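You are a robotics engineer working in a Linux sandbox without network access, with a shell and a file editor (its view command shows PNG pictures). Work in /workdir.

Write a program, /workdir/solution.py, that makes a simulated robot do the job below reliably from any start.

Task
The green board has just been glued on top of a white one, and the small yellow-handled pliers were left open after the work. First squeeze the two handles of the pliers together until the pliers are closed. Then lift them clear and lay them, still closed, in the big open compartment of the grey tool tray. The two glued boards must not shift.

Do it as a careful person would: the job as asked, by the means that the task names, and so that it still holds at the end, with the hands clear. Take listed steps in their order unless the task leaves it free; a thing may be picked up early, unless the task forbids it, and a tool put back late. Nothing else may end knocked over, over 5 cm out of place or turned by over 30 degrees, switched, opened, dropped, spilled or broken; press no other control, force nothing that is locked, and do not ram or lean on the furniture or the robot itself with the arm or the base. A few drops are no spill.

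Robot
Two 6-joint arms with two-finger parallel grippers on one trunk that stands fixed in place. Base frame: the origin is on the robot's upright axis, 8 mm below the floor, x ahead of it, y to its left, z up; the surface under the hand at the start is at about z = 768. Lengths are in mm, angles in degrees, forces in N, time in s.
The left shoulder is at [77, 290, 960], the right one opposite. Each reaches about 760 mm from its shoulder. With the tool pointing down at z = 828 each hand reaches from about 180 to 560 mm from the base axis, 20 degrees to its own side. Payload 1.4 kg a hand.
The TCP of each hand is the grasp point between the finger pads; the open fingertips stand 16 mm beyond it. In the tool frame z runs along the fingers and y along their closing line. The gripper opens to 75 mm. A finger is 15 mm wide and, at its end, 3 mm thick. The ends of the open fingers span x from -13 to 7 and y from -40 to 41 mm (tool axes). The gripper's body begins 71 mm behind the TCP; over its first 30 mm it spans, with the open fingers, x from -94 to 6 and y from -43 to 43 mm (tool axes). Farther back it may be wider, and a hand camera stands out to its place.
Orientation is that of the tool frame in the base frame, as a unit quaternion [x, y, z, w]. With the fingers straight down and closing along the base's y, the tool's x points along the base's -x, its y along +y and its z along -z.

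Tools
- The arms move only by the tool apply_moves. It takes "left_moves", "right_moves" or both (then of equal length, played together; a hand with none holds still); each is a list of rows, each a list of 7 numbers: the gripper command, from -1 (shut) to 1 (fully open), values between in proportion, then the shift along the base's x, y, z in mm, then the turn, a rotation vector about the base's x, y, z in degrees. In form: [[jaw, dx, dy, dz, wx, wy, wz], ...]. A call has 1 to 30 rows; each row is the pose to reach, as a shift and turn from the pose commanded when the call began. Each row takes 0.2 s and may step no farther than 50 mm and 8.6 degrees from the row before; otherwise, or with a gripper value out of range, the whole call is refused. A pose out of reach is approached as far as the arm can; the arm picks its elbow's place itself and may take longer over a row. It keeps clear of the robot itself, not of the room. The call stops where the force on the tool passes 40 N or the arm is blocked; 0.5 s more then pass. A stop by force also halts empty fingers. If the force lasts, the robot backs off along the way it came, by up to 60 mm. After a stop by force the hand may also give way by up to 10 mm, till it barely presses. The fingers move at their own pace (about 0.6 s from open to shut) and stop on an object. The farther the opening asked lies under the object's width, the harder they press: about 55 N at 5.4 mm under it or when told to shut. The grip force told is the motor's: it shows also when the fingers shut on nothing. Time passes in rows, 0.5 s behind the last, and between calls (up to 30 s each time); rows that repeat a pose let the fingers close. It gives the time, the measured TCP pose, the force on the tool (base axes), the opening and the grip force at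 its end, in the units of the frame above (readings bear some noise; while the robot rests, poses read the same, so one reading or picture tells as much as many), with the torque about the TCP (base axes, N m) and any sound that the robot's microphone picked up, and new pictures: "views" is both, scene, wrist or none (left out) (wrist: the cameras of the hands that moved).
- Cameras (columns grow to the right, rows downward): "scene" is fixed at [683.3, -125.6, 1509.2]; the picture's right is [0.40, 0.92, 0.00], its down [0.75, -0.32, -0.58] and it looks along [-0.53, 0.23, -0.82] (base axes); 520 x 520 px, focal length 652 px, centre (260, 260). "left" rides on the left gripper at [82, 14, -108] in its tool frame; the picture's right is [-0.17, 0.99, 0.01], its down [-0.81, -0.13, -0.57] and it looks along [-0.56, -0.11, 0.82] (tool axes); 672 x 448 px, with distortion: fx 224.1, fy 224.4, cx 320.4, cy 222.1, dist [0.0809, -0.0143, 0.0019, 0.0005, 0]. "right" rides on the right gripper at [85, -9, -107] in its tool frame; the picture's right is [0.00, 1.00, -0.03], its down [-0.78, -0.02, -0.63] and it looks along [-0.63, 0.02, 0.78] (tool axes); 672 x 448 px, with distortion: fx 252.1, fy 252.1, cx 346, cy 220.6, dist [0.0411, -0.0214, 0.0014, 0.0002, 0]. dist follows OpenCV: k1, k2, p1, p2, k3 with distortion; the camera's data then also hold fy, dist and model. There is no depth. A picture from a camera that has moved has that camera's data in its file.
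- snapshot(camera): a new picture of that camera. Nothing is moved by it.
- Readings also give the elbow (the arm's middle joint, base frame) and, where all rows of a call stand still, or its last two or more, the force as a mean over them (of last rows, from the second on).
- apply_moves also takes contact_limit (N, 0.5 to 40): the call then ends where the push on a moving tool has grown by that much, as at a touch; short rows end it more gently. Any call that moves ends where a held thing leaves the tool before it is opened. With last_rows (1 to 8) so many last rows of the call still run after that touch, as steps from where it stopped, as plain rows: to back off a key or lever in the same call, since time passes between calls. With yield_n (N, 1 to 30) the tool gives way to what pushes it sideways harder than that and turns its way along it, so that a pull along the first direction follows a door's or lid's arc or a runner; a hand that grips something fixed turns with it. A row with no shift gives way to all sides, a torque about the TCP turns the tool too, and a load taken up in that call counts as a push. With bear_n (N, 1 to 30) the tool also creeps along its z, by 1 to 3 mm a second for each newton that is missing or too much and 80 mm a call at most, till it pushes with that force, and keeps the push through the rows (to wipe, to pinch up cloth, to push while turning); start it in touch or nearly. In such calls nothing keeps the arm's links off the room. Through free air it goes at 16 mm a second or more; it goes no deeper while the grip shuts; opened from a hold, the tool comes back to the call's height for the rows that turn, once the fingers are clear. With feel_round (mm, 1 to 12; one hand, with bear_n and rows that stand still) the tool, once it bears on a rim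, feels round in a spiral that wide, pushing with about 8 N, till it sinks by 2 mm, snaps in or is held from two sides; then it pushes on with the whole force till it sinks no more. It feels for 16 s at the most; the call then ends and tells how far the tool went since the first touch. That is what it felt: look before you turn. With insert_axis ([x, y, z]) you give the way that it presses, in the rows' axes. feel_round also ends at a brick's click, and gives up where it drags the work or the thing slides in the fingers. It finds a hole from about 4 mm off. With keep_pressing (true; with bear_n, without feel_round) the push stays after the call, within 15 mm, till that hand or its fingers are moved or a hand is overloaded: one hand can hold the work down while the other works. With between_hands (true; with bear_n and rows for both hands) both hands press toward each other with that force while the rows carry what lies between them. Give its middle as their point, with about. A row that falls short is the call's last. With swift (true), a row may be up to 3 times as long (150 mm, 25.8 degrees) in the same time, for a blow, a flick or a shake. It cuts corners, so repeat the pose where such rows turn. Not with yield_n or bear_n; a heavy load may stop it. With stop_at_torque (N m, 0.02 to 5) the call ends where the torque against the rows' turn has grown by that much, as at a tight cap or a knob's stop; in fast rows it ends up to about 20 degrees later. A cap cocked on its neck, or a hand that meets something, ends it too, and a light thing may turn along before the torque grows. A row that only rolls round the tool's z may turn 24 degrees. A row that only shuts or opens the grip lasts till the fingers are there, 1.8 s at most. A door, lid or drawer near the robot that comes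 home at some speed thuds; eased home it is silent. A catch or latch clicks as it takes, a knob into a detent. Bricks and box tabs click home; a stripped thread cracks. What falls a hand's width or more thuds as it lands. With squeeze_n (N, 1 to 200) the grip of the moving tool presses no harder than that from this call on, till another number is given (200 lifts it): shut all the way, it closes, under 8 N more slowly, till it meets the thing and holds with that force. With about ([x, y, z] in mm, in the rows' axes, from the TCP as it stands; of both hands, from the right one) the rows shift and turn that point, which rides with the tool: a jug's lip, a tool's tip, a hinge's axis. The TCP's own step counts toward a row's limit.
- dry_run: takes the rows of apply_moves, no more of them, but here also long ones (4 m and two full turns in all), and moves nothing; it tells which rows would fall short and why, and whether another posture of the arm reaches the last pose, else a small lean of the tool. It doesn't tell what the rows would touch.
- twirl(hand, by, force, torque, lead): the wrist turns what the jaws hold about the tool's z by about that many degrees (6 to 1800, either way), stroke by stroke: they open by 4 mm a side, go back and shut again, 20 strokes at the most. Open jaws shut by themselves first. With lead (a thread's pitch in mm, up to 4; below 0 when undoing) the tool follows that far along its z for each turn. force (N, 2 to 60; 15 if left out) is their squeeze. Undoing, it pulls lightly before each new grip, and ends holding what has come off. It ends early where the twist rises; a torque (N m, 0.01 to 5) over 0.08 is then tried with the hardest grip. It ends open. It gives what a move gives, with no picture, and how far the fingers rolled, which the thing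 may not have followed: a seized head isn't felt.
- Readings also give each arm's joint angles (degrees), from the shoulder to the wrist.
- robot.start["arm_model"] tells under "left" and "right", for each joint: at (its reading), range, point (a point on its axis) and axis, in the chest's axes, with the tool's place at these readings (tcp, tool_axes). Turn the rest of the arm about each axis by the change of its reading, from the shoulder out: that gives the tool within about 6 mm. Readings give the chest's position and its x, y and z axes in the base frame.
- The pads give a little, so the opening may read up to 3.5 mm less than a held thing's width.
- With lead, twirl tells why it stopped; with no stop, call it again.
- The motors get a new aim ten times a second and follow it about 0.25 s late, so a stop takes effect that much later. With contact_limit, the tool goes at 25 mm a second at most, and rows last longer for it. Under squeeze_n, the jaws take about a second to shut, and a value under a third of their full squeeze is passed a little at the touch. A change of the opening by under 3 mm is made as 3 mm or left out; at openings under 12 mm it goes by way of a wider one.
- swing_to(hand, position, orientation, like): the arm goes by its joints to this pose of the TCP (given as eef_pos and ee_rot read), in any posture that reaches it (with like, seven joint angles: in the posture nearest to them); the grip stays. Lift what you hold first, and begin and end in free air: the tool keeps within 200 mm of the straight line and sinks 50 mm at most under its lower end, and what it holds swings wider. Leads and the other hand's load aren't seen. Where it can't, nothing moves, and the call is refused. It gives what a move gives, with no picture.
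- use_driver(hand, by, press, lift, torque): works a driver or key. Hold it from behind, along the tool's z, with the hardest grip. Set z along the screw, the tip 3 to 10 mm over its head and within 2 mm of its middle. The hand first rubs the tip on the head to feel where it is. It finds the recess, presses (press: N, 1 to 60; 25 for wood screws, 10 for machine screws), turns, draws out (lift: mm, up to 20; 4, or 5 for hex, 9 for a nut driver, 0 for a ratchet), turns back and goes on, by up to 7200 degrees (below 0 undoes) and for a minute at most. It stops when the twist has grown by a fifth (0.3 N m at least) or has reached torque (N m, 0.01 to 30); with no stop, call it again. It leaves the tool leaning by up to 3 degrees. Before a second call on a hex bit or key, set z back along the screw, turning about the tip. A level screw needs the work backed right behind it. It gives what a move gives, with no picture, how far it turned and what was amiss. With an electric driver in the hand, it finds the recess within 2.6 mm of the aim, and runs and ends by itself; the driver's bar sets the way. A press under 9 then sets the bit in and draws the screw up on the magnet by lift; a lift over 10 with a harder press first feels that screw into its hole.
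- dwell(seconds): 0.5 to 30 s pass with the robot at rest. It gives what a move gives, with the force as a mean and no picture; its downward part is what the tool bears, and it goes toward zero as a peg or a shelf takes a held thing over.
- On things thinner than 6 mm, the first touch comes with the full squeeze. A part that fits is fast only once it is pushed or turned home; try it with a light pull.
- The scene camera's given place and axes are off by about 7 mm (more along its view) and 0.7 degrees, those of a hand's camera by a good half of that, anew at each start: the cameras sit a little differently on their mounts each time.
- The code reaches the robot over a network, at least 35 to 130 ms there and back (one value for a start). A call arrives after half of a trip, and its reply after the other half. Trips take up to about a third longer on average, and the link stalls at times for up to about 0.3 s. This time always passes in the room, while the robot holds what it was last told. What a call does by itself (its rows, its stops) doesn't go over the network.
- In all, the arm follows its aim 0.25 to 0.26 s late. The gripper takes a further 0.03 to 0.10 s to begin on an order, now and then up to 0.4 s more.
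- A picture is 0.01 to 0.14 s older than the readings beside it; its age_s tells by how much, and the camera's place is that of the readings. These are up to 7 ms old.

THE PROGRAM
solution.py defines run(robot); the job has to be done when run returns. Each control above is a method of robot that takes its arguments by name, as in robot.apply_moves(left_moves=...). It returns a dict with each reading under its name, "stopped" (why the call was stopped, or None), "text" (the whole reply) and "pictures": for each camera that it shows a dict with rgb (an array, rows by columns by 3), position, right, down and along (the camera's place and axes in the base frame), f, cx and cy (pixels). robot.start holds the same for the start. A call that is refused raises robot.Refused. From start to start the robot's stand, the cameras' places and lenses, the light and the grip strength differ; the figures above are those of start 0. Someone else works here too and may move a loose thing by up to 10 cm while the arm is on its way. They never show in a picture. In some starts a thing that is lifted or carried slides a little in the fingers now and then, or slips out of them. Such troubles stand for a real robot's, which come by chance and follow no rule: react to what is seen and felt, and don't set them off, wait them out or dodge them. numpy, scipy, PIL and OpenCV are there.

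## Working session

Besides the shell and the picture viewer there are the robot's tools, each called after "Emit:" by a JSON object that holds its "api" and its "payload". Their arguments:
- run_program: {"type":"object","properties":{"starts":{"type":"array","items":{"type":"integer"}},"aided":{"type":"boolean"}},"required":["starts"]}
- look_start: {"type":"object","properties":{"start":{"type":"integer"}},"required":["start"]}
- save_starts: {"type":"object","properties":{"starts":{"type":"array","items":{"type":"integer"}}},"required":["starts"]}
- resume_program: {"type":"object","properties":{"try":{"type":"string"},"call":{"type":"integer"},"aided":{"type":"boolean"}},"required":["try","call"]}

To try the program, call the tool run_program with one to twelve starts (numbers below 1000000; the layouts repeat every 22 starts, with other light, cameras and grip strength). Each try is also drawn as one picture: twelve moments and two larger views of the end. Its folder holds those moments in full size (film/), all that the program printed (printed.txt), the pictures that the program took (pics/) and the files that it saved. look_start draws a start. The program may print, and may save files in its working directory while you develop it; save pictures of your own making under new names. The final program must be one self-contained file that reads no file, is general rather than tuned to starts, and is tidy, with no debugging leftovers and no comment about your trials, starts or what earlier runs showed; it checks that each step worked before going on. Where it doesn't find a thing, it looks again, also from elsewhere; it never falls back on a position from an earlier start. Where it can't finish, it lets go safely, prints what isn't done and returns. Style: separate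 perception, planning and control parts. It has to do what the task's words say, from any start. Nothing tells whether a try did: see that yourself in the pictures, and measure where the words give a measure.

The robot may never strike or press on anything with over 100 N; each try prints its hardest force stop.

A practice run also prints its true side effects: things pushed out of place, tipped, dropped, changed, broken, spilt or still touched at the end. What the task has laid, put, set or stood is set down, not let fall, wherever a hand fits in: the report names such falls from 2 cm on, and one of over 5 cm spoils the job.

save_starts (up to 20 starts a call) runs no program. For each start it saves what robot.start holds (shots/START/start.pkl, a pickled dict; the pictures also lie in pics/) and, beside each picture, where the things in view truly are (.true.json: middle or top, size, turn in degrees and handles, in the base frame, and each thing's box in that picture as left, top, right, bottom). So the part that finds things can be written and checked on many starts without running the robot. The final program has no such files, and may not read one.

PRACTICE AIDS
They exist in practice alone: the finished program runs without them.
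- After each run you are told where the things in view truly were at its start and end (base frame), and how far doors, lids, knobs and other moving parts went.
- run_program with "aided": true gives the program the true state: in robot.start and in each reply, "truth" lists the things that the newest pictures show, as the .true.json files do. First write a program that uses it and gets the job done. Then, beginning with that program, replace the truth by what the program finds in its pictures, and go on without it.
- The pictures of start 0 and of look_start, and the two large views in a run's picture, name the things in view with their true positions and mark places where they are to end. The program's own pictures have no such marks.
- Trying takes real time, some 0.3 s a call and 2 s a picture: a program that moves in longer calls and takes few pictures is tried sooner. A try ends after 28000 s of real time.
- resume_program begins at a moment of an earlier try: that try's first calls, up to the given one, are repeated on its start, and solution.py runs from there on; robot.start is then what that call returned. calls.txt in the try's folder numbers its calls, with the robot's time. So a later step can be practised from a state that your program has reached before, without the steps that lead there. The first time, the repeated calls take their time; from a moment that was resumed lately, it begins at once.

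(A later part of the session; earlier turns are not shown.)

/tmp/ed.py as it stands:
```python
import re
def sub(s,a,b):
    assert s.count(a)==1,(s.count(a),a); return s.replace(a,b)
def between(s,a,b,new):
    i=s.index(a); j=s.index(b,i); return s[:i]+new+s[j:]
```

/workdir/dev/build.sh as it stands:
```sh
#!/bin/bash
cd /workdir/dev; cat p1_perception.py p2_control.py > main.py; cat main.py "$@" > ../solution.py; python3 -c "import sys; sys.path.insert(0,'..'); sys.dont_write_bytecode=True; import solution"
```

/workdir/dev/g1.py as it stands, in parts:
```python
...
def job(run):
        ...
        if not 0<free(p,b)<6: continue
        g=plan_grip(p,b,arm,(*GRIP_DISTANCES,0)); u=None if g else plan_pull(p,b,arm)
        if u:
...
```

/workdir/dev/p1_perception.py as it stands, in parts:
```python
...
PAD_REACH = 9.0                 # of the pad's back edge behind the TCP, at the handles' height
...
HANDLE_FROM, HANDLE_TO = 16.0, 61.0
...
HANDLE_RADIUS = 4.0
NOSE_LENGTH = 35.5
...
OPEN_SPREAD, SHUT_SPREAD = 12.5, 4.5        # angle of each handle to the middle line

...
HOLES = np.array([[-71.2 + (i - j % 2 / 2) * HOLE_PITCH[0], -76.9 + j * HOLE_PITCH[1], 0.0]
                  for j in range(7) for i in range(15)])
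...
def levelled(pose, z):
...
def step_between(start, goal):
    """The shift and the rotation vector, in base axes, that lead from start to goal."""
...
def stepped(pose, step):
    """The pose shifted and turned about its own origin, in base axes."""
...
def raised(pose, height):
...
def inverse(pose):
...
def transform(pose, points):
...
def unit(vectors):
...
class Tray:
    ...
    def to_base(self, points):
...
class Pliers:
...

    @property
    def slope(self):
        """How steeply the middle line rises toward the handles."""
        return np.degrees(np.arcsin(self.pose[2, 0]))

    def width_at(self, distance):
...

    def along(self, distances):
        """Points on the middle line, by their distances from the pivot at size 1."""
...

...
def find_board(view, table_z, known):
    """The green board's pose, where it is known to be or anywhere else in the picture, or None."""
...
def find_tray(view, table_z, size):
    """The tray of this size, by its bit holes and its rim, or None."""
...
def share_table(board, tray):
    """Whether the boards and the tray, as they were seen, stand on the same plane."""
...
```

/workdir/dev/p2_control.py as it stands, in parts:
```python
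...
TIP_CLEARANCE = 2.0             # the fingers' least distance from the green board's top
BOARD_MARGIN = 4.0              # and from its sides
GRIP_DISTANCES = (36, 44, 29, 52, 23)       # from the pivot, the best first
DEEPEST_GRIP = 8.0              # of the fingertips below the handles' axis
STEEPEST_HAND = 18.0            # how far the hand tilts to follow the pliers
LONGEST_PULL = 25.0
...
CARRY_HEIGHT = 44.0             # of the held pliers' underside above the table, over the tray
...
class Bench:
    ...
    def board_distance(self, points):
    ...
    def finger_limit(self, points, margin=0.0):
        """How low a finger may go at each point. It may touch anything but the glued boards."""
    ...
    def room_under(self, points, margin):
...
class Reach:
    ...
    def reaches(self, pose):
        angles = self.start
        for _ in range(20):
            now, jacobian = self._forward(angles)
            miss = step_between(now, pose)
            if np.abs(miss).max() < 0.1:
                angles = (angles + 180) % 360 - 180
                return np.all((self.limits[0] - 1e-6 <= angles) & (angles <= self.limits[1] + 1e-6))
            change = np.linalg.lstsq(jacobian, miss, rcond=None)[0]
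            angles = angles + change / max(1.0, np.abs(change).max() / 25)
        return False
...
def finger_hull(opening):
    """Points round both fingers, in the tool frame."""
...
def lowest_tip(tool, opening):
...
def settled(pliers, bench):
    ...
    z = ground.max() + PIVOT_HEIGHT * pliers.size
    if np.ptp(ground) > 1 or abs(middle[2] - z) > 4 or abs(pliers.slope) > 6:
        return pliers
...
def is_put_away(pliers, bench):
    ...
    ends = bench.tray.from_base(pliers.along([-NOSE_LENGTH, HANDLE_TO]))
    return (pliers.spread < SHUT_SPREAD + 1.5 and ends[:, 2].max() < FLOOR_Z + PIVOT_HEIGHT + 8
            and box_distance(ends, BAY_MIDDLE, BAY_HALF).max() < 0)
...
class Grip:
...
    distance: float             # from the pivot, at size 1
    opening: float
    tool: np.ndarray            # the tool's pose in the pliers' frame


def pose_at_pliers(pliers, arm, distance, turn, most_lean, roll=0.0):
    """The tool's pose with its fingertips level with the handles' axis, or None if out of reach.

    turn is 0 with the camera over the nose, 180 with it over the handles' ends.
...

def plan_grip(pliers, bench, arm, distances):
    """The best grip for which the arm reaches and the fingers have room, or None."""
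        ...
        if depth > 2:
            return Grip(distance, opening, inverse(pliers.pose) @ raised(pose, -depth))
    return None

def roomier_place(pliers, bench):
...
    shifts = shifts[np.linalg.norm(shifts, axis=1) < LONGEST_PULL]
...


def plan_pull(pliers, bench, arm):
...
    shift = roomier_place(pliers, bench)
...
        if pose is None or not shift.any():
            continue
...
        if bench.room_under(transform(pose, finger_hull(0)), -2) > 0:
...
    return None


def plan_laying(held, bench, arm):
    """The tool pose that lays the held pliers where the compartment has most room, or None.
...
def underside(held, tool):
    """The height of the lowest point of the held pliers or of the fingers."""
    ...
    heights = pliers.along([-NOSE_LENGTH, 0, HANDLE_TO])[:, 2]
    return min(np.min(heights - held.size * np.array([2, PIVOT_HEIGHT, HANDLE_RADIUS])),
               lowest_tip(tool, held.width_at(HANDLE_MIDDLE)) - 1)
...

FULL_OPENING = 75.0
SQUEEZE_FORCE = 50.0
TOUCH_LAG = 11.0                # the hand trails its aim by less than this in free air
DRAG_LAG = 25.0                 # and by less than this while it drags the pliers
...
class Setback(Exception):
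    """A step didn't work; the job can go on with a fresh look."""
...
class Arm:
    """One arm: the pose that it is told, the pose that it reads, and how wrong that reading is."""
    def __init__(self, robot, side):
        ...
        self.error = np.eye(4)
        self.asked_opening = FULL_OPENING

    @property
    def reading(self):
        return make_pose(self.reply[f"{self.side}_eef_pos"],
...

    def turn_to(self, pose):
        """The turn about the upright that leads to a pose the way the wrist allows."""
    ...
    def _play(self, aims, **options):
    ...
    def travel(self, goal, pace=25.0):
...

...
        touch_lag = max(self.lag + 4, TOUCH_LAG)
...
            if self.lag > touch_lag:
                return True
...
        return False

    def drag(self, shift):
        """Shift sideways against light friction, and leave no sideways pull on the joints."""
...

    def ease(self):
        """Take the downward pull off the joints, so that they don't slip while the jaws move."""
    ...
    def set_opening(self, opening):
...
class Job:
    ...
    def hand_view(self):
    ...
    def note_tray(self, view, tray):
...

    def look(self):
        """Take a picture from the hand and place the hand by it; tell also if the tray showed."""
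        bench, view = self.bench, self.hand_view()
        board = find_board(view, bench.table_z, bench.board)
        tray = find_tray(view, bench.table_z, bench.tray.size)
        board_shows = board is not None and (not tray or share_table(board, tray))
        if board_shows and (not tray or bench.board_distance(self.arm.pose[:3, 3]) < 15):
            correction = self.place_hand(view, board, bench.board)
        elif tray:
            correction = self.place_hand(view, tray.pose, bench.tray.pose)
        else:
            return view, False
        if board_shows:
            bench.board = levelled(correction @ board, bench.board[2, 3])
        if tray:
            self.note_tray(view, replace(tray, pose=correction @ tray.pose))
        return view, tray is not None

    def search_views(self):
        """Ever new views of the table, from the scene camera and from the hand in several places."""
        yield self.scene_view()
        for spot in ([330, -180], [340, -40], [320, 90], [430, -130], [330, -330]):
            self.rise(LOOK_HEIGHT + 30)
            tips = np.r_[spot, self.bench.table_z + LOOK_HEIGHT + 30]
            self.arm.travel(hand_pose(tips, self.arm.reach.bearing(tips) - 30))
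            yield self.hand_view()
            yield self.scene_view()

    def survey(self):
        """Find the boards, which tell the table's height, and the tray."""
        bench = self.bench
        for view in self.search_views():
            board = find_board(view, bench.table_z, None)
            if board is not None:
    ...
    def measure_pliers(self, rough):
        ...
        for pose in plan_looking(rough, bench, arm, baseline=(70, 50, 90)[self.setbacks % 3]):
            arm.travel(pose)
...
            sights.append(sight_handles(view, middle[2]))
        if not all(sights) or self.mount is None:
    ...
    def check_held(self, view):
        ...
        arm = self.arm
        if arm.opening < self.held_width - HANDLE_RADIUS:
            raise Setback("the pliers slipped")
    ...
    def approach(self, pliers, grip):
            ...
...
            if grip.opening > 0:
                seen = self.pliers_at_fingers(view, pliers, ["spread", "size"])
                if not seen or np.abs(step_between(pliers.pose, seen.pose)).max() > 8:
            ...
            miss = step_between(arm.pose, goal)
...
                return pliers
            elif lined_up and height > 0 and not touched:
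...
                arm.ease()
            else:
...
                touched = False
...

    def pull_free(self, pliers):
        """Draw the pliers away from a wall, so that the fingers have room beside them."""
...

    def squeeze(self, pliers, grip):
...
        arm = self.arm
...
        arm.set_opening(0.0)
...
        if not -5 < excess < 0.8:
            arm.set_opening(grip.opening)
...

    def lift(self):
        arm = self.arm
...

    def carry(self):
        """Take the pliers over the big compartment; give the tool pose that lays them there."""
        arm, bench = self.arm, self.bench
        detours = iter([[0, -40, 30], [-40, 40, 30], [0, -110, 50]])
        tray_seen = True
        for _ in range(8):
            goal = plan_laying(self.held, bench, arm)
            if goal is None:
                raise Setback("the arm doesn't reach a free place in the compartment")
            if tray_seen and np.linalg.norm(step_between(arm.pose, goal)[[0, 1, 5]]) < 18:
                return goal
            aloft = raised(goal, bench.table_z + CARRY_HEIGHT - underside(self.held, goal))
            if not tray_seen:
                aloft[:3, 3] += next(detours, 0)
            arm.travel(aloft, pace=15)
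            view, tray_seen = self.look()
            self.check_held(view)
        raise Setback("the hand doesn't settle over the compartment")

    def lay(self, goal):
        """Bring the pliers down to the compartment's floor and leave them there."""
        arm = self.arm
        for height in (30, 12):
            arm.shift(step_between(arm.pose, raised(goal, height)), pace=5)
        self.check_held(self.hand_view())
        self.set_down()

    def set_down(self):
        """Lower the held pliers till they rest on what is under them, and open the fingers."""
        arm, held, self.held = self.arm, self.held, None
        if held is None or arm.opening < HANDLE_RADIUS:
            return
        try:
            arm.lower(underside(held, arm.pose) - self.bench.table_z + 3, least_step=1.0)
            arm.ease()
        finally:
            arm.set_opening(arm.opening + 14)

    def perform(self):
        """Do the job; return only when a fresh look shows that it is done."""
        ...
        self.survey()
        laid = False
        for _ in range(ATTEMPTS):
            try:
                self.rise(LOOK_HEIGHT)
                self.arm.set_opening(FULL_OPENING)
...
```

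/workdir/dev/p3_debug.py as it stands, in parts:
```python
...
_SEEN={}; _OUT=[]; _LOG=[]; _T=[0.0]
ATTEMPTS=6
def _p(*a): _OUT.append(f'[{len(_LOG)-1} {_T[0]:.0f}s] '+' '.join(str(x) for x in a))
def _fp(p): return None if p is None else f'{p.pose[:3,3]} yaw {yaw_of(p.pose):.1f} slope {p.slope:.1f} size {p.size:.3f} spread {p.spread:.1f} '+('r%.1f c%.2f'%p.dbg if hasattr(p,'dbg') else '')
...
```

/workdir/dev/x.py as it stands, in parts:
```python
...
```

```bash
cd /workdir/dev && cat > /tmp/e5.py <<'E'
exec(open('/tmp/ed.py').read())
s=open('p1_perception.py').read()
s=sub(s,"PIVOT_HEIGHT = 5.0\n","PIVOT_HEIGHT, PIVOT_RADIUS = 5.0, 5.5\n")
s=between(s,'        """The width over both handles','    def along','''        """The width over all, by the distance from the pivot at size 1."""
        handles = distance * np.tan(np.radians(self.spread)) + HANDLE_RADIUS
        return 2 * self.size * max(handles, PIVOT_RADIUS)

''')
open('p1_perception.py','w').write(s)
s=open('p2_control.py').read()
s=s.replace("pose_at_handles","pose_at_pliers")
s=between(s,'def roomier_place','def plan_laying','''def roomier_place(pliers, bench):
    """The short level shift that takes the pliers, and most of all their pivot, away from walls."""
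    pivot = pliers.along(0)
    shifts = np.array([[x, y, 0] for x, y in product(range(-110, 111, 2), repeat=2)])
    walls = KDTree(shifts[bench.finger_limit(pivot + shifts) > pivot[2] - 2])
    shifts = shifts[np.linalg.norm(shifts, axis=1) < LONGEST_PULL]
    parts, wanted = pliers.along([-NOSE_LENGTH, 0, 30, HANDLE_TO]) - pivot, [8, 26, 20, 14]
    lacking = np.max(wanted - walls.query(parts + shifts[:, None])[0], axis=1, initial=0)
    return shifts[np.argmin(lacking + 0.1 * np.linalg.norm(shifts, axis=1))]


def plan_pull(pliers, bench, arm):
    """How shut fingertips draw the pliers off a wall: a place just over them and a shift, or None."""
    shift = roomier_place(pliers, bench)
    away = -np.sign(shift @ pliers.pose[:3, 1])
    for most_lean, distance, roll, turn in product((0, 24), (0, 22, 36), (0, 10, 20), (0, 180)):
        pose = pose_at_pliers(pliers, arm, distance, turn, most_lean, roll * away)
        if pose is None or not shift.any():
            continue
        pose = raised(pose, PIVOT_HEIGHT * pliers.size)
        if bench.room_under(transform(pose, finger_hull(0)), -2) > 0:
            return Grip(distance, 0.0, inverse(pliers.pose) @ raised(pose, 3)), shift
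    return None


''')
s=sub(s,"    play: float                 # how far the hand may be off to a side\n","")
s=sub(s,"Grip(distance, opening, play, ","Grip(distance, opening, ")
s=sub(s,'"""A place for the fingers at the handles."""','"""A place for the fingers at the pliers."""')
s=between(s,'    def lower(','    def drag','''    def lower(self, depth, least_step, aside=(0, 0)):
        """Sink in ever smaller steps, steering by the readings; tell whether a touch ended it."""
        goal = self.reading[:3, 3] + [*aside, -depth]
        touch_lag = max(self.lag + 4, TOUCH_LAG)
        while (rest := self.reading[2, 3] - goal[2]) > least_step:
            if self.lag > touch_lag:
                return True
            miss = goal[:2] - self.reading[:2, 3]
            astray = np.linalg.norm(miss) if rest > 3 and np.linalg.norm(self.pull) < TOUCH_LAG else 0
            steer = unit(miss) * min(0.7 * astray, 2) if astray > 0.7 else (0, 0)
            sink = np.clip((rest - 1) / 2, least_step, 1 if astray > 2 else 3)
            self.shift([*steer, -sink, 0, 0, 0], pace=2)
        return False

''')
s=between(s,'''        for _ in range(20):
            rest, pull =''','    def ease','''        for _ in range(20):
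            rest = goal - self.reading[:2, 3]
            if rest @ shift[:2] < 0 or np.linalg.norm(self.pull) > DRAG_LAG:
                break
            self.shift([*3 * unit(rest + 4 * unit(shift[:2])), 0, 0, 0, 0], pace=2)
        self.shift([*-self.pull, 0, 0, 0, 0])

''')
s=sub(s,'''    def turn_to(self''','''    @property
    def pull(self):
        """How far the place that it is told lies beside the hand."""
        return self.aim[:2, 3] - self.reading[:2, 3]

    def turn_to(self''')
s=between(s,'''            height = lowest_tip(arm.pose, grip.opening) - lowest''','''    def pull_free''','''            tips = lowest_tip(arm.pose, grip.opening)
            height = tips - lowest_tip(goal, grip.opening)
            free = min(height, tips - bench.board[2, 3] - TIP_CLEARANCE) - 11
            lined_up = np.linalg.norm(miss[:2]) < 5 and np.abs(miss[3:]).max() < 3
            if free > 5:
                arm.shift(np.r_[miss[:2], -min(free, 25), miss[3:]], pace=5)
            elif lined_up and -0.9 < height < (3.5 if touched else 1.1):
                return pliers
            elif lined_up and height > 0 and not touched:
                touched = arm.lower(height, least_step=0.4, aside=miss[:2])
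                arm.ease()
            else:
                arm.shift([0, 0, 30 - free, 0, 0, 0])
                touched = False
        raise Setback("the hand doesn't settle at the pliers")

''')
s=between(s,'''    def squeeze(''','''    def lift''','''    def squeeze(self, pliers, grip):
        """Shut the fingers on the pliers; if that is at the handles, make sure that they closed."""
        arm = self.arm
        pliers = self.approach(pliers, grip)
        if grip.distance > HANDLE_FROM:
            pliers = replace(pliers, spread=SHUT_SPREAD)
        arm.set_opening(0.0)
        excess = arm.opening - pliers.width_at(grip.distance + PAD_REACH)
        if not -5 < excess < 0.8:
            arm.set_opening(grip.opening)
            raise Setback("the pliers didn't close" if excess > 0 else "the fingers missed the pliers")
        self.held = replace(pliers, pose=inverse(arm.pose) @ pliers.pose)
        self.held_width = arm.opening

''')
s=sub(s,'''                laid = False
                if grip is None:
''','''                laid = False
                grip = grip or plan_grip(pliers, self.bench, self.arm, [0])
                if grip is None:
''')
open('p2_control.py','w').write(s)
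s=open('p3_debug.py').read()
s=sub(s,"r.play,","")
s=sub(s,"def _p(*a):","ATTEMPTS=6\ndef _p(*a):")
open('p3_debug.py','w').write(s)
s=open('g1.py').read().replace("GRIP_DISTANCES","(*GRIP_DISTANCES,0)"); open('g1.py','w').write(s)
E
python3 /tmp/e5.py; ./build.sh p3_debug.py; OMP_NUM_THREADS=1 python3 g1.py
cat > o.sh <<'E'
#!/bin/bash
# short log of a run
grep -v -e 'fit_pliers 1' -e ' look ' -e 'find_pliers ok' -e find_fingers -e REPLY /workdir/runs/$1/out.txt | sed 's/ f \[.*//; s/ r[0-9.]* c[0-9.]*$//; s/array//' | cut -c1-130 | head -${2:-40}
E
chmod +x o.sh; sed -i 's/_N\[0\]>1/_N[0]>2/' x.py; ./build.sh p3_debug.py p4_resume.py x.py
```

```text
013_start10 second [-4 12  0] None None
[16, 9, 25]
[14, 11, 25]
[15, 10, 25]
[14, 10, 25]
```

Emit:
{"api": "resume_program", "payload": {"try": "runs/014_start20", "call": 29, "aided": true}}

```text
start 20: the program ran to its end; ended at 382 s after 250 calls; force stops 0; side effects: none; picture: runs/018_start20/film.png
truly, at the start (base frame, mm): small pliers middle [387.0, -117.0, 782.0], turned -178.0 degrees; pliers handle middle [381.0, -107.0, 782.0], turned to 0.0 degrees (shut -16.0, open 3.0); grey tool tray top [309.0, 113.0, 756.0], turned -178.0 degrees; green printed cover middle [387.0, -117.0, 772.0], turned -178.0 degrees; white printed plaque middle [387.0, -117.0, 760.0], turned -178.0 degrees; blue screwdriver middle [366.0, 111.0, 765.0], turned -178.0 degrees; grey tool tray middle [332.0, 81.0, 767.0], turned -178.0 degrees; crochet hook middle [439.0, 200.0, 756.0], turned -178.0 degrees; white yarn skein middle [515.0, 53.0, 792.0], turned -9.0 degrees; white yarn length middle [506.0, 211.0, 761.0]; hex driver middle [601.0, 201.0, 759.0], turned -178.0 degrees; white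 printed bracket middle [651.0, -270.0, 775.0], turned -178.0 degrees
truly, at the end (base frame, mm): small pliers middle [297.0, 112.0, 762.0], turned 74.0 degrees; pliers handle middle [305.0, 109.0, 762.0], turned to -16.0 degrees (shut -16.0, open 3.0); grey tool tray top [309.0, 113.0, 756.0], turned -179.0 degrees; green printed cover middle [387.0, -117.0, 772.0], turned -178.0 degrees; white printed plaque middle [387.0, -117.0, 760.0], turned -178.0 degrees; blue screwdriver middle [367.0, 112.0, 765.0], turned -179.0 degrees; grey tool tray middle [332.0, 81.0, 767.0], turned -179.0 degrees; crochet hook middle [439.0, 200.0, 756.0], turned -178.0 degrees; white yarn skein middle [515.0, 53.0, 792.0], turned -9.0 degrees; white yarn length middle [506.0, 211.0, 761.0]; tweezer leg middle [592.0, 88.0, 758.0], turned to -0.0 degrees (shut 0.0, open 6.0); hex driver middle [601.0, 201.0, 759.0], turned -178.0 degrees
truly, parts that move: pliers handle turns from -16 (shut) to 3 (open) degrees: 0 at the start, -16 to 0 on the way, -16 at the end; tweezer leg turns from 0 (shut) to 6 (open) degrees: -0 at the start, -0 to -0 on the way, -0 at the end
Done: the pliers lie closed in the tray's big compartment.
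```

```bash
cd /workdir/dev && R=$(ls ../runs | tail -1); echo $R; ./o.sh $R; python3 tr.py $R 10 150 | grep -e small -e gre -e white | sed 's/lag.*F/F/' | head -12
```

```text
018_start20
[2 48s] survey [ 396.3 -116.   778.4] tray [359.4  81.5 774.6] 1.4 1.051
[8 60s] fit_pliers 2 [327.5 -34.1 760.4] yaw -0.7 slope -0.6 size 0.919 spread 4.7
[8 60s] plan_pull (0, ([-16, -14,   0]))
[28 86s] lower 24.4 False lag 8.2
[42 99s] lower 1.2 False lag 5.7
[44 101s] approach ok
[49 108s] lower 12.0 True lag 13.9
[60 119s] drag [-16 -14   0]
[60 119s] pull_free ok
[67 129s] fit_pliers 2 [323.8 -33.7 759.8] yaw -1.7 slope 0.3 size 0.918 spread 4.7
[67 129s] plan_grip None
[67 129s] plan_grip None
[67 129s] plan_pull (0, ([-12, -14,   0]))
[86 156s] lower 24.6 False lag 7.2
[88 158s] approach ok
[93 165s] lower 12.0 True lag 13.7
[103 175s] drag [-12 -14   0]
[103 175s] pull_free ok
[110 186s] fit_pliers 2 [322.  -32.8 759.7] yaw -2.2 slope 0.4 size 0.917 spread 4.8
[110 186s] plan_grip None
[110 186s] plan_grip None
[110 186s] plan_pull (0, ([ -6, -14,   0]))
[131 214s] lower 26.1 False lag 7.9
[133 215s] approach ok
[138 222s] lower 12.0 True lag 11.4
[145 229s] drag [ -6 -14   0]
[145 229s] pull_free ok
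[152 240s] fit_pliers 2 [321.7 -29.8 760.7] yaw -3.5 slope 2.2 size 0.889 spread 4.6
[152 240s] plan_grip None
[152 240s] plan_grip None
[152 240s] plan_pull (0, ([ -8, -18,   0]))
[173 269s] lower 24.3 False lag 6.9
[175 270s] approach ok
[179 276s] lower 12.0 True lag 11.3
[193 291s] drag [ -8 -18   0]
[193 291s] pull_free ok
[200 302s] fit_pliers 2 [310.9 -46.3 758.9] yaw -3.3 slope 2.3 size 0.900 spread 5.0
[200 302s] plan_grip (23, 19.2, ([20.7, -0. , -2.5]), -180, 0)
[221 330s] lower 35.3 False lag 7.3
[223 332s] approach ok
48 [322.1 -33.8 778.3] F [1.  1.7 3.8] 0.0 small [337 -37 758 125   1]
50 [321.5 -34.5 777.7] F [3.3 1.7 6.4] 0.0 small [337 -38 757 126  10]
52 [319.6 -35.8 776.8] F [2.4 2.1 5.1] 0.0 small [336 -37 757 125  11]
53 [319.  -35.7 777. ] F [5.2 3.4 3.4] 0.0 small [336 -37 757 126  11]
57 [317.1 -37.5 776.8] F [3.6 2.7 4.7] 0.0 small [336 -37 758 126  11]
58 [314.  -40.3 776.3] F [2.3 2.4 2.7] 0.0 small [335 -38 758 127  21]
59 [299.5 -53.1 770.9] F [0.6 0.2 0.5] 0.0 small [333 -37 758 125   0]
94 [318.1 -33.3 778.1] F [4.2 3.9 4.7] 0.0 small [333 -38 757 125   8]
95 [318.4 -34.3 777.8] F [3.6 3.2 5.4] 0.0 small [333 -38 757 125  10]
96 [316.9 -35.7 776.9] F [3.4 2.2 4.2] 0.0 small [333 -37 757 125  11]
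99 [316.  -37.  776.8] F [2.7 3.1 5.1] 0.0 small [332 -37 757 125  11]
101 [314.5 -38.7 776.6] F [3.2 3.3 3. ] 0.0 small [332 -37 758 125  12]
```

```bash
cd /workdir/dev && cat > /tmp/e6.py <<'E'
exec(open('/tmp/ed.py').read())
s=open('p1_perception.py').read()
s=sub(s,"NOSE_LENGTH = 35.5\n","NOSE_LENGTH, NOSE_RADIUS = 35.5, 2.0\n")
s=sub(s,'''        handles = distance * np.tan''','''        if distance < -PIVOT_RADIUS:
            return 2 * self.size * NOSE_RADIUS
        handles = distance * np.tan''')
s=sub(s,'''    def width_at(self''','''    @property
    def shut(self):
        return self.spread < SHUT_SPREAD + 1.5

    def width_at(self''')
open('p1_perception.py','w').write(s)
s=open('p2_control.py').read()
s=sub(s,"(pliers.spread < SHUT_SPREAD + 1.5 and ends","(pliers.shut and ends")
s=sub(s,"np.array([2, PIVOT_HEIGHT","np.array([NOSE_RADIUS, PIVOT_HEIGHT")
s=between(s,'def plan_grip','def roomier_place','''def plan_grip(pliers, bench, arm, handle_distances):
    """The best grip for which the arm reaches and the fingers have room, or None.

    Where a wall is too near the handles, the pliers are taken at the pivot or the nose.
    As a last resort a finger's flank may nudge the tray.
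    """
    narrow = [0, NOSE_GRIP] if pliers.shut else [0]
    for distances, play, margin in ((handle_distances, 11, 4), (handle_distances, 6, 3),
                                    (handle_distances, 3.5, 0), (narrow, 3.5, 0),
                                    ([*handle_distances, *narrow], 3, -3.5)):
        for most_lean, turn, distance in product((0, 15), (0, 180), distances):
            pose = pose_at_pliers(pliers, arm, distance, turn, most_lean)
            if pose is None:
                continue
            opening = pliers.width_at(distance + PAD_REACH) + 2 * play
            room = bench.room_under(transform(pose, finger_hull(opening)), margin)
            if room > 2:
                pose = raised(pose, -min(room, DEEPEST_GRIP))
                return Grip(distance, opening, inverse(pliers.pose) @ pose)
    return None


''')
s=sub(s,"DEEPEST_GRIP = 8.0","NOSE_GRIP = -22\nDEEPEST_GRIP = 8.0")
s=sub(s,"takes the pliers, and most of all their pivot, away","takes the pliers away")
s=sub(s,"[8, 26, 20, 14]","[8, 20, 24, 20]")
s=sub(s,"(0, 22, 36), (0, 10, 20)","(50, 36, 0), (0, 10, 20)")
s=sub(s,"                grip = grip or plan_grip(pliers, self.bench, self.arm, [0])\n","")
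s=sub(s,"arm.opening < self.held_width - HANDLE_RADIUS","arm.opening < 0.6 * self.held_width")
s=sub(s,"held is None or arm.opening < HANDLE_RADIUS","held is None or arm.opening < EMPTY_OPENING")
s=sub(s,"if not -5 < excess < 0.8:","if not -5 < excess < 0.8 or arm.opening < EMPTY_OPENING:")
s=sub(s,"FULL_OPENING = 75.0\n","FULL_OPENING, EMPTY_OPENING = 75.0, 0.5\n")
open('p2_control.py','w').write(s)
s=open('g1.py').read().replace("(*GRIP_DISTANCES,0)","GRIP_DISTANCES"); open('g1.py','w').write(s)
E
python3 /tmp/e6.py; ./build.sh p3_debug.py; OMP_NUM_THREADS=1 python3 g1.py;  ./build.sh p3_debug.py p4_resume.py
```

```text
013_start13 second [4 6 0] None None
013_start13 second [12  4  0] None None
[21, 4, 25]
[19, 6, 25]
[23, 2, 25]
[21, 4, 25]
```

Emit:
{"api": "resume_program", "payload": {"try": "runs/014_start20", "call": 29, "aided": true}}

```text
start 20: the program ran to its end; ended at 159 s after 64 calls; force stops 0; side effects: small pliers was let fall 4 cm into its place; picture: runs/019_start20/film.png
truly, at the start (base frame, mm): small pliers middle [387.0, -117.0, 782.0], turned -178.0 degrees; pliers handle middle [381.0, -107.0, 782.0], turned to 0.0 degrees (shut -16.0, open 3.0); grey tool tray top [309.0, 113.0, 756.0], turned -178.0 degrees; green printed cover middle [387.0, -117.0, 772.0], turned -178.0 degrees; white printed plaque middle [387.0, -117.0, 760.0], turned -178.0 degrees; blue screwdriver middle [366.0, 111.0, 765.0], turned -178.0 degrees; grey tool tray middle [332.0, 81.0, 767.0], turned -178.0 degrees; crochet hook middle [439.0, 200.0, 756.0], turned -178.0 degrees; white yarn skein middle [515.0, 53.0, 792.0], turned -9.0 degrees; white yarn length middle [506.0, 211.0, 761.0]; hex driver middle [601.0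, 201.0, 759.0], turned -178.0 degrees; white printed bracket middle [651.0, -270.0, 775.0], turned -178.0 degrees
truly, at the end (base frame, mm): small pliers middle [337.0, -37.0, 758.0], turned 125.0 degrees; pliers handle middle [343.0, -32.0, 758.0], turned to -16.0 degrees (shut -16.0, open 3.0); grey tool tray top [309.0, 113.0, 756.0], turned -178.0 degrees; green printed cover middle [387.0, -117.0, 772.0], turned -178.0 degrees; white printed plaque middle [387.0, -117.0, 760.0], turned -178.0 degrees; grey tool tray middle [332.0, 81.0, 767.0], turned -178.0 degrees; blue screwdriver middle [366.0, 111.0, 765.0], turned -178.0 degrees; white yarn skein middle [515.0, 53.0, 792.0], turned -9.0 degrees; crochet hook middle [439.0, 200.0, 756.0], turned -178.0 degrees; white yarn length middle [506.0, 211.0, 761.0]; hex driver middle [601.0, 201.0, 759.0], turned -178.0 degrees
truly, parts that move: pliers handle turns from -16 (shut) to 3 (open) degrees: 0 at the start, -16 to 0 on the way, -16 at the end; tweezer leg turns from 0 (shut) to 6 (open) degrees: -0 at the start, -0 to -0 on the way, -0 at the end
Trying again: the pliers aren't where they were.
Trying again: the pliers aren't where they were.
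Trying again: the pliers aren't where they were.
Trying again: the pliers aren't where they were.
Trying again: the pliers aren't where they were.
Trying again: the pliers aren't where they were.
Not done: the pliers don't lie closed in the tray, because too many attempts went wrong.
```

```bash
cd /workdir/dev && R=$(ls ../runs | tail -1); echo $R; ./o.sh $R; python3 tr.py $R 10 150 | grep -e small -e gre -e white | sed 's/lag.*F/F/' | head -8
```

```text
019_start20
[2 48s] survey [ 396.3 -116.   778.4] tray [359.4  81.5 774.6] 1.4 1.051
[8 60s] fit_pliers 2 [327.8 -34.  760.1] yaw -0.8 slope 0.2 size 0.913 spread 4.8
[8 60s] plan_grip (-22, 9.7, ([-20.1,   0. ,  -4.6]), -180, 0)
[11 65s] approach RAISED the pliers aren't where they were
[11 65s] squeeze RAISED the pliers aren't where they were
[18 76s] fit_pliers 2 [327.9 -33.8 759.9] yaw -1.1 slope 1.7 size 0.903 spread 4.6
[18 76s] plan_grip (-22, 9.6, ([-19.9,  -0. ,  -4.5]), 180, 0)
[21 81s] approach RAISED the pliers aren't where they were
[21 81s] squeeze RAISED the pliers aren't where they were
[28 93s] fit_pliers 2 [327.3 -35.5 759.6] yaw -1.0 slope 1.6 size 0.897 spread 4.6
[28 93s] plan_grip (-22, 9.6, ([-19.7,  -0. ,  -4.5]), -180, 0)
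[31 98s] approach RAISED the pliers aren't where they were
[31 98s] squeeze RAISED the pliers aren't where they were
[38 110s] fit_pliers 2 [327.1 -35.9 759.7] yaw -0.3 slope 0.6 size 0.904 spread 4.8
[38 110s] plan_grip (-22, 9.6, ([-19.9,  -0. ,  -4.5]), 180, 0)
[41 116s] approach RAISED the pliers aren't where they were
[41 116s] squeeze RAISED the pliers aren't where they were
[48 127s] fit_pliers 2 [327.3 -35.7 760. ] yaw -0.6 slope 1.4 size 0.890 spread 4.7
[48 127s] plan_grip (-22, 9.6, ([-19.6,   0. ,  -4.5]), -180, 0)
[53 137s] approach RAISED the pliers aren't where they were
[53 137s] squeeze RAISED the pliers aren't where they were
[60 149s] fit_pliers 2 [327.3 -37.3 760.3] yaw -0.4 slope 0.8 size 0.898 spread 4.7
[60 149s] plan_grip (-22, 9.6, ([-19.8,  -0. ,  -4.5]), 180, 0)
[63 155s] approach RAISED the pliers aren't where they were
[63 155s] squeeze RAISED the pliers aren't where they were
```

```bash
cd /workdir/dev && cat > /tmp/e7.py <<'E'
exec(open('/tmp/ed.py').read())
s=open('p2_control.py').read()
s=sub(s,'''    tool: np.ndarray            # the tool's pose in the pliers' frame
''','''    tool: np.ndarray            # the tool's pose in the pliers' frame

    @property
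    def round_handles(self):
        return self.distance > HANDLE_FROM and self.opening > 0
''')
s=sub(s,"            if grip.opening > 0:\n","            if grip.round_handles:              # elsewhere the fingers hide them\n")
s=sub(s,"        if grip.distance > HANDLE_FROM:\n","        if grip.round_handles:\n")
open('p2_control.py','w').write(s)
E
python3 /tmp/e7.py; ./build.sh p3_debug.py p4_resume.py
```

```text
(no output)
```

Emit:
{"api": "resume_program", "payload": {"try": "runs/014_start20", "call": 29, "aided": true}}

```text
start 20: the program ran to its end; ended at 149 s after 68 calls; force stops 0; side effects: none; picture: runs/020_start20/film.png
truly, at the start (base frame, mm): small pliers middle [387.0, -117.0, 782.0], turned -178.0 degrees; pliers handle middle [381.0, -107.0, 782.0], turned to 0.0 degrees (shut -16.0, open 3.0); grey tool tray top [309.0, 113.0, 756.0], turned -178.0 degrees; green printed cover middle [387.0, -117.0, 772.0], turned -178.0 degrees; white printed plaque middle [387.0, -117.0, 760.0], turned -178.0 degrees; blue screwdriver middle [366.0, 111.0, 765.0], turned -178.0 degrees; grey tool tray middle [332.0, 81.0, 767.0], turned -178.0 degrees; crochet hook middle [439.0, 200.0, 756.0], turned -178.0 degrees; white yarn skein middle [515.0, 53.0, 792.0], turned -9.0 degrees; white yarn length middle [506.0, 211.0, 761.0]; hex driver middle [601.0, 201.0, 759.0], turned -178.0 degrees; white printed bracket middle [651.0, -270.0, 775.0], turned -178.0 degrees
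truly, at the end (base frame, mm): small pliers middle [312.0, 116.0, 762.0], turned -174.0 degrees; pliers handle middle [311.0, 124.0, 762.0], turned to -16.0 degrees (shut -16.0, open 3.0); grey tool tray top [309.0, 114.0, 756.0], turned -179.0 degrees; green printed cover middle [387.0, -117.0, 772.0], turned -178.0 degrees; white printed plaque middle [387.0, -117.0, 760.0], turned -178.0 degrees; blue screwdriver middle [367.0, 112.0, 765.0], turned -179.0 degrees; grey tool tray middle [332.0, 82.0, 767.0], turned -179.0 degrees; crochet hook middle [439.0, 200.0, 756.0], turned -178.0 degrees; white yarn skein middle [515.0, 53.0, 792.0], turned -9.0 degrees; white yarn length middle [506.0, 211.0, 761.0]; hex driver middle [601.0, 201.0, 759.0], turned -178.0 degrees
truly, parts that move: pliers handle turns from -16 (shut) to 3 (open) degrees: 0 at the start, -16 to 0 on the way, -16 at the end; tweezer leg turns from 0 (shut) to 6 (open) degrees: -0 at the start, -0 to -0 on the way, -0 at the end
Done: the pliers lie closed in the tray's big compartment.
```

```bash
cd /workdir/dev && R=$(ls ../runs | tail -1); echo $R; ./o.sh $R 30; python3 tr.py $R 10 150 | grep -e small -e gre -e white | sed 's/lag.*F/F/' | head -8
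```

```text
020_start20
[2 48s] survey [ 396.3 -116.   778.4] tray [359.4  81.5 774.6] 1.4 1.051
[8 60s] fit_pliers 2 [328.1 -34.2 759.5] yaw -0.8 slope 0.6 size 0.909 spread 4.8
[8 60s] plan_grip (-22, 9.6, ([-20. ,   0. ,  -4.5]), 180, 0)
[39 98s] lower 35.9 True lag 11.3
[41 100s] approach ok
[42 103s] squeeze ok
[44 107s] check_held opening 3.8 force 57.1 held [-19.3   1.1  13.5] yaw -179.6 slope -0.6 size 0.909 spread 4.8 
[44 107s] lift ok
[44 107s] plan_laying [302.5  86.3 775.6] heading 60 tilt 0.9
[46 115s] check_held opening 3.5 force 56.8 held [-19.3   1.1  13.5] yaw -179.6 slope -0.6 size 0.909 spread 4.8 
[46 115s] plan_laying [302.5  86.3 775.6] heading 60 tilt 0.9
[46 115s] carry ok
[49 123s] check_held opening 3.5 force 57.2 held [-19.3   1.1  13.5] yaw -179.6 slope -0.6 size 0.909 spread 4.8 
[58 131s] lower 22.1 True lag 12.6
[60 134s] lay ok
[67 145s] fit_pliers 2 [312.9 106.9 756.4] yaw 60.2 slope 0.2 size 0.962 spread 4.6
[67 145s] plan_grip None
26 [303.8 -32.2 773.5] F [-2.2 -1.9  1.3] 9.2 grey [ 332   81  767 -179    0] blue [ 367  112  765 -179    0]
27 [304.2 -32.  771.2] F [-1.7 -1.1  2.2] 9.2 grey [ 332   82  767 -179    0]
42 [304.4 -31.6 771.1] F [-0.7  1.4  0. ] 3.8 small [337 -37 758 126   1]
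43 [301.5 -35.4 817. ] F [ 0.3  0.6 -3.1] 3.8 small [334 -41 803 126   3]
45 [297.8  81.4 820.2] F [-0.7  1.5 -0.8] 3.5 small [ 318  104  804 -174    7]
46 [297.2  81.8 819.8] F [-1.6 -3.4 -0.2] 3.5 small [ 317  105  804 -174    7]
47 [294.1  89.9 806.9] F [-3.8 -7.9 -1. ] 3.5 small [ 315  113  790 -173    7]
48 [292.8  94.6 793.3] F [0. 0. 1.] 3.5 small [ 313  117  777 -173    7]
```

```bash
cd /workdir/dev && tail -7 ../runs/020_start20/out.txt | cut -c1-170; python3 sh.py 020_start20 0.8 2 65,67
```

```text
[60 134s] lay ok
[63 139s] fit_pliers 1 [313.5 103.9 762.4] yaw 60.3 slope 0.0 size 0.937 spread 4.7 r4.1 c0.01
[65 141s] look True err [ 8.6 -5.8 -2.  -0.3  0.5  0.2] tips above table 97.8 tilt 7.7 lag 5.4 tcp [348.8  97.  870.9]
[67 145s] look False err [ 8.6 -5.7 -2.3 -0.3  0.5  0.2] tips above table 102.2 tilt 6.9 lag 7.9 tcp [293.2 130.7 874.2]
[67 145s] fit_pliers 2 [312.9 106.9 756.4] yaw 60.2 slope 0.2 size 0.962 spread 4.6 r4.1 c0.02
[67 145s] find_pliers ok
[67 145s] plan_grip None
```

View /tmp/a.png

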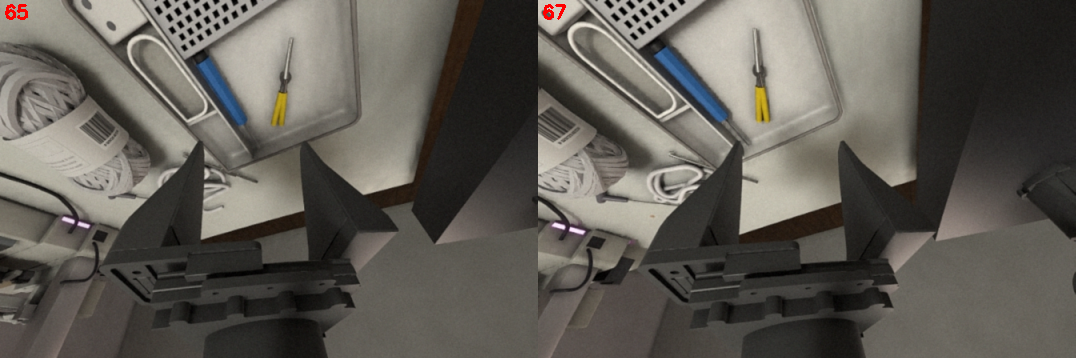

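```bash
cd /workdir/dev && grep -c look_from p2_control.py; cat > /tmp/e8.py <<'E'
exec(open('/tmp/ed.py').read())
s=open('p2_control.py').read()
s=between(s,'    def look(self):','    def search_views','''    def look(self):
        """Take a picture from the hand and place the hand by the tray or, next to it, the board.

        Gives the view and whether that worked.
        """
        bench, view = self.bench, self.hand_view()
        board = find_board(view, bench.table_z, bench.board)
        tray = find_tray(view, bench.table_z, bench.tray.size)
        board_shows = board is not None and (not tray or share_table(board, tray))
        by_board = board_shows and bench.board_distance(self.arm.pose[:3, 3]) < (15 if tray else 80)
        if by_board:
            correction = self.place_hand(view, board, bench.board)
        elif tray:
            correction = self.place_hand(view, tray.pose, bench.tray.pose)
        else:
            return view, False
        if board_shows:
            bench.board = levelled(correction @ board, bench.board[2, 3])
        if tray:
            self.note_tray(view, replace(tray, pose=correction @ tray.pose))
        return view, True

    def look_from(self, pose, pace):
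        """Go to a pose and look; if no landmark shows there, go on toward the tray's bit holes."""
        way = (self.bench.tray.to_base(HOLES.mean(axis=0)) - pose[:3, 3])[:2]
        for distance, height in ((0, 0), (45, 0), (90, 50)):
            self.arm.travel(stepped(pose, np.r_[unit(way) * distance, height, 0, 0, 0]), pace)
            view, placed = self.look()
            if placed:
                break
        return view, placed

''')
s=sub(s,'''            arm.travel(pose)
            view, _ = self.look()
''','''            view, _ = self.look_from(pose, pace=25)
''')
s=between(s,'    def carry(self):','    def perform','''    def carry(self):
        """Take the pliers over the big compartment; give the tool pose that lays them there."""
        arm, bench = self.arm, self.bench
        tray_in_place = False
        for _ in range(5):
            goal = plan_laying(self.held, bench, arm)
            if goal is None:
                raise Setback("the arm doesn't reach a free place in the compartment")
            aloft = raised(goal, bench.table_z + CARRY_HEIGHT - underside(self.held, goal))
            if tray_in_place:
                arm.travel(aloft, pace=10)
                return goal
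            expected = bench.tray.pose
            view, placed = self.look_from(aloft, pace=15)
            self.check_held(view)
            tray_in_place = placed and np.linalg.norm(step_between(expected, bench.tray.pose)) < 20
        raise Setback("the tray isn't where it was")

    def lay(self, goal):
        """Bring the pliers down to the compartment's floor and leave them there."""
        arm = self.arm
        for height in (25, 12):
            arm.shift(step_between(arm.pose, raised(goal, height)), pace=5)
        self.check_held(self.hand_view())
        self.set_down()

    def set_down(self):
        """Lower the held pliers till they rest on what is under them, and open the fingers."""
        arm, held, self.held = self.arm, self.held, None
        if held is None or arm.opening < EMPTY_OPENING:
            return
        try:
            arm.lower(underside(held, arm.pose) - self.bench.table_z + 3, least_step=1.0)
            arm.ease()
        finally:
            arm.set_opening(arm.opening + 14)

''')
s=sub(s,"abs(middle[2] - z) > 4 or","not -10 < middle[2] - z < 4 or")
s=sub(s,'''        touch_lag = max(self.lag + 4, TOUCH_LAG)
''','''        touch_lag = max(self.lag + 4, self.free_lag + 3, TOUCH_LAG)
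''')
s=sub(s,'''            self.shift([*steer, -sink, 0, 0, 0], pace=2)
        return False''','''            self.shift([*steer, -sink, 0, 0, 0], pace=2)
        self.free_lag = self.lag
        return False''')
s=sub(s,'''        self.asked_opening = FULL_OPENING

''','''        self.asked_opening = FULL_OPENING
        self.free_lag = 0.0         # as last measured while sinking through the air

''')
open('p2_control.py','w').write(s)
E
python3 /tmp/e8.py; cat > drop.py <<'E'

# ---- induced drop
_carry=Job.carry; _play=Arm._play; _D={}
def _c(j):
    if 'd' not in _D:
        _D['d']=np.random.default_rng(int(abs(sum(j.robot.start['right_eef_pos']))*10)).uniform(*_RANGE); _D['on']=True
    return _carry(j)
def _pl(a,aims,**k):
    if _D.pop('on',None):
        n=sum(np.linalg.norm((x-a.aim)[:3,3])<_D['d'] for x in aims); aims=aims[:n+3]
        a.reply=a.robot.apply_moves(right_moves=[[-1.0 if i<n else -0.4,*step_between(a.aim,x).tolist()] for i,x in enumerate(aims)])
        a.aim=a.reading if a.reply['stopped'] else aims[-1]; a.set_opening(0); _p('DROP',round(_D['d'])); raise Setback('induced drop')
    return _play(a,aims,**k)
Job.carry=_c; Arm._play=_pl
E
echo "_RANGE=(15,95)" > x.py; ./build.sh p3_debug.py drop.py x.py
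```

```text
0
```

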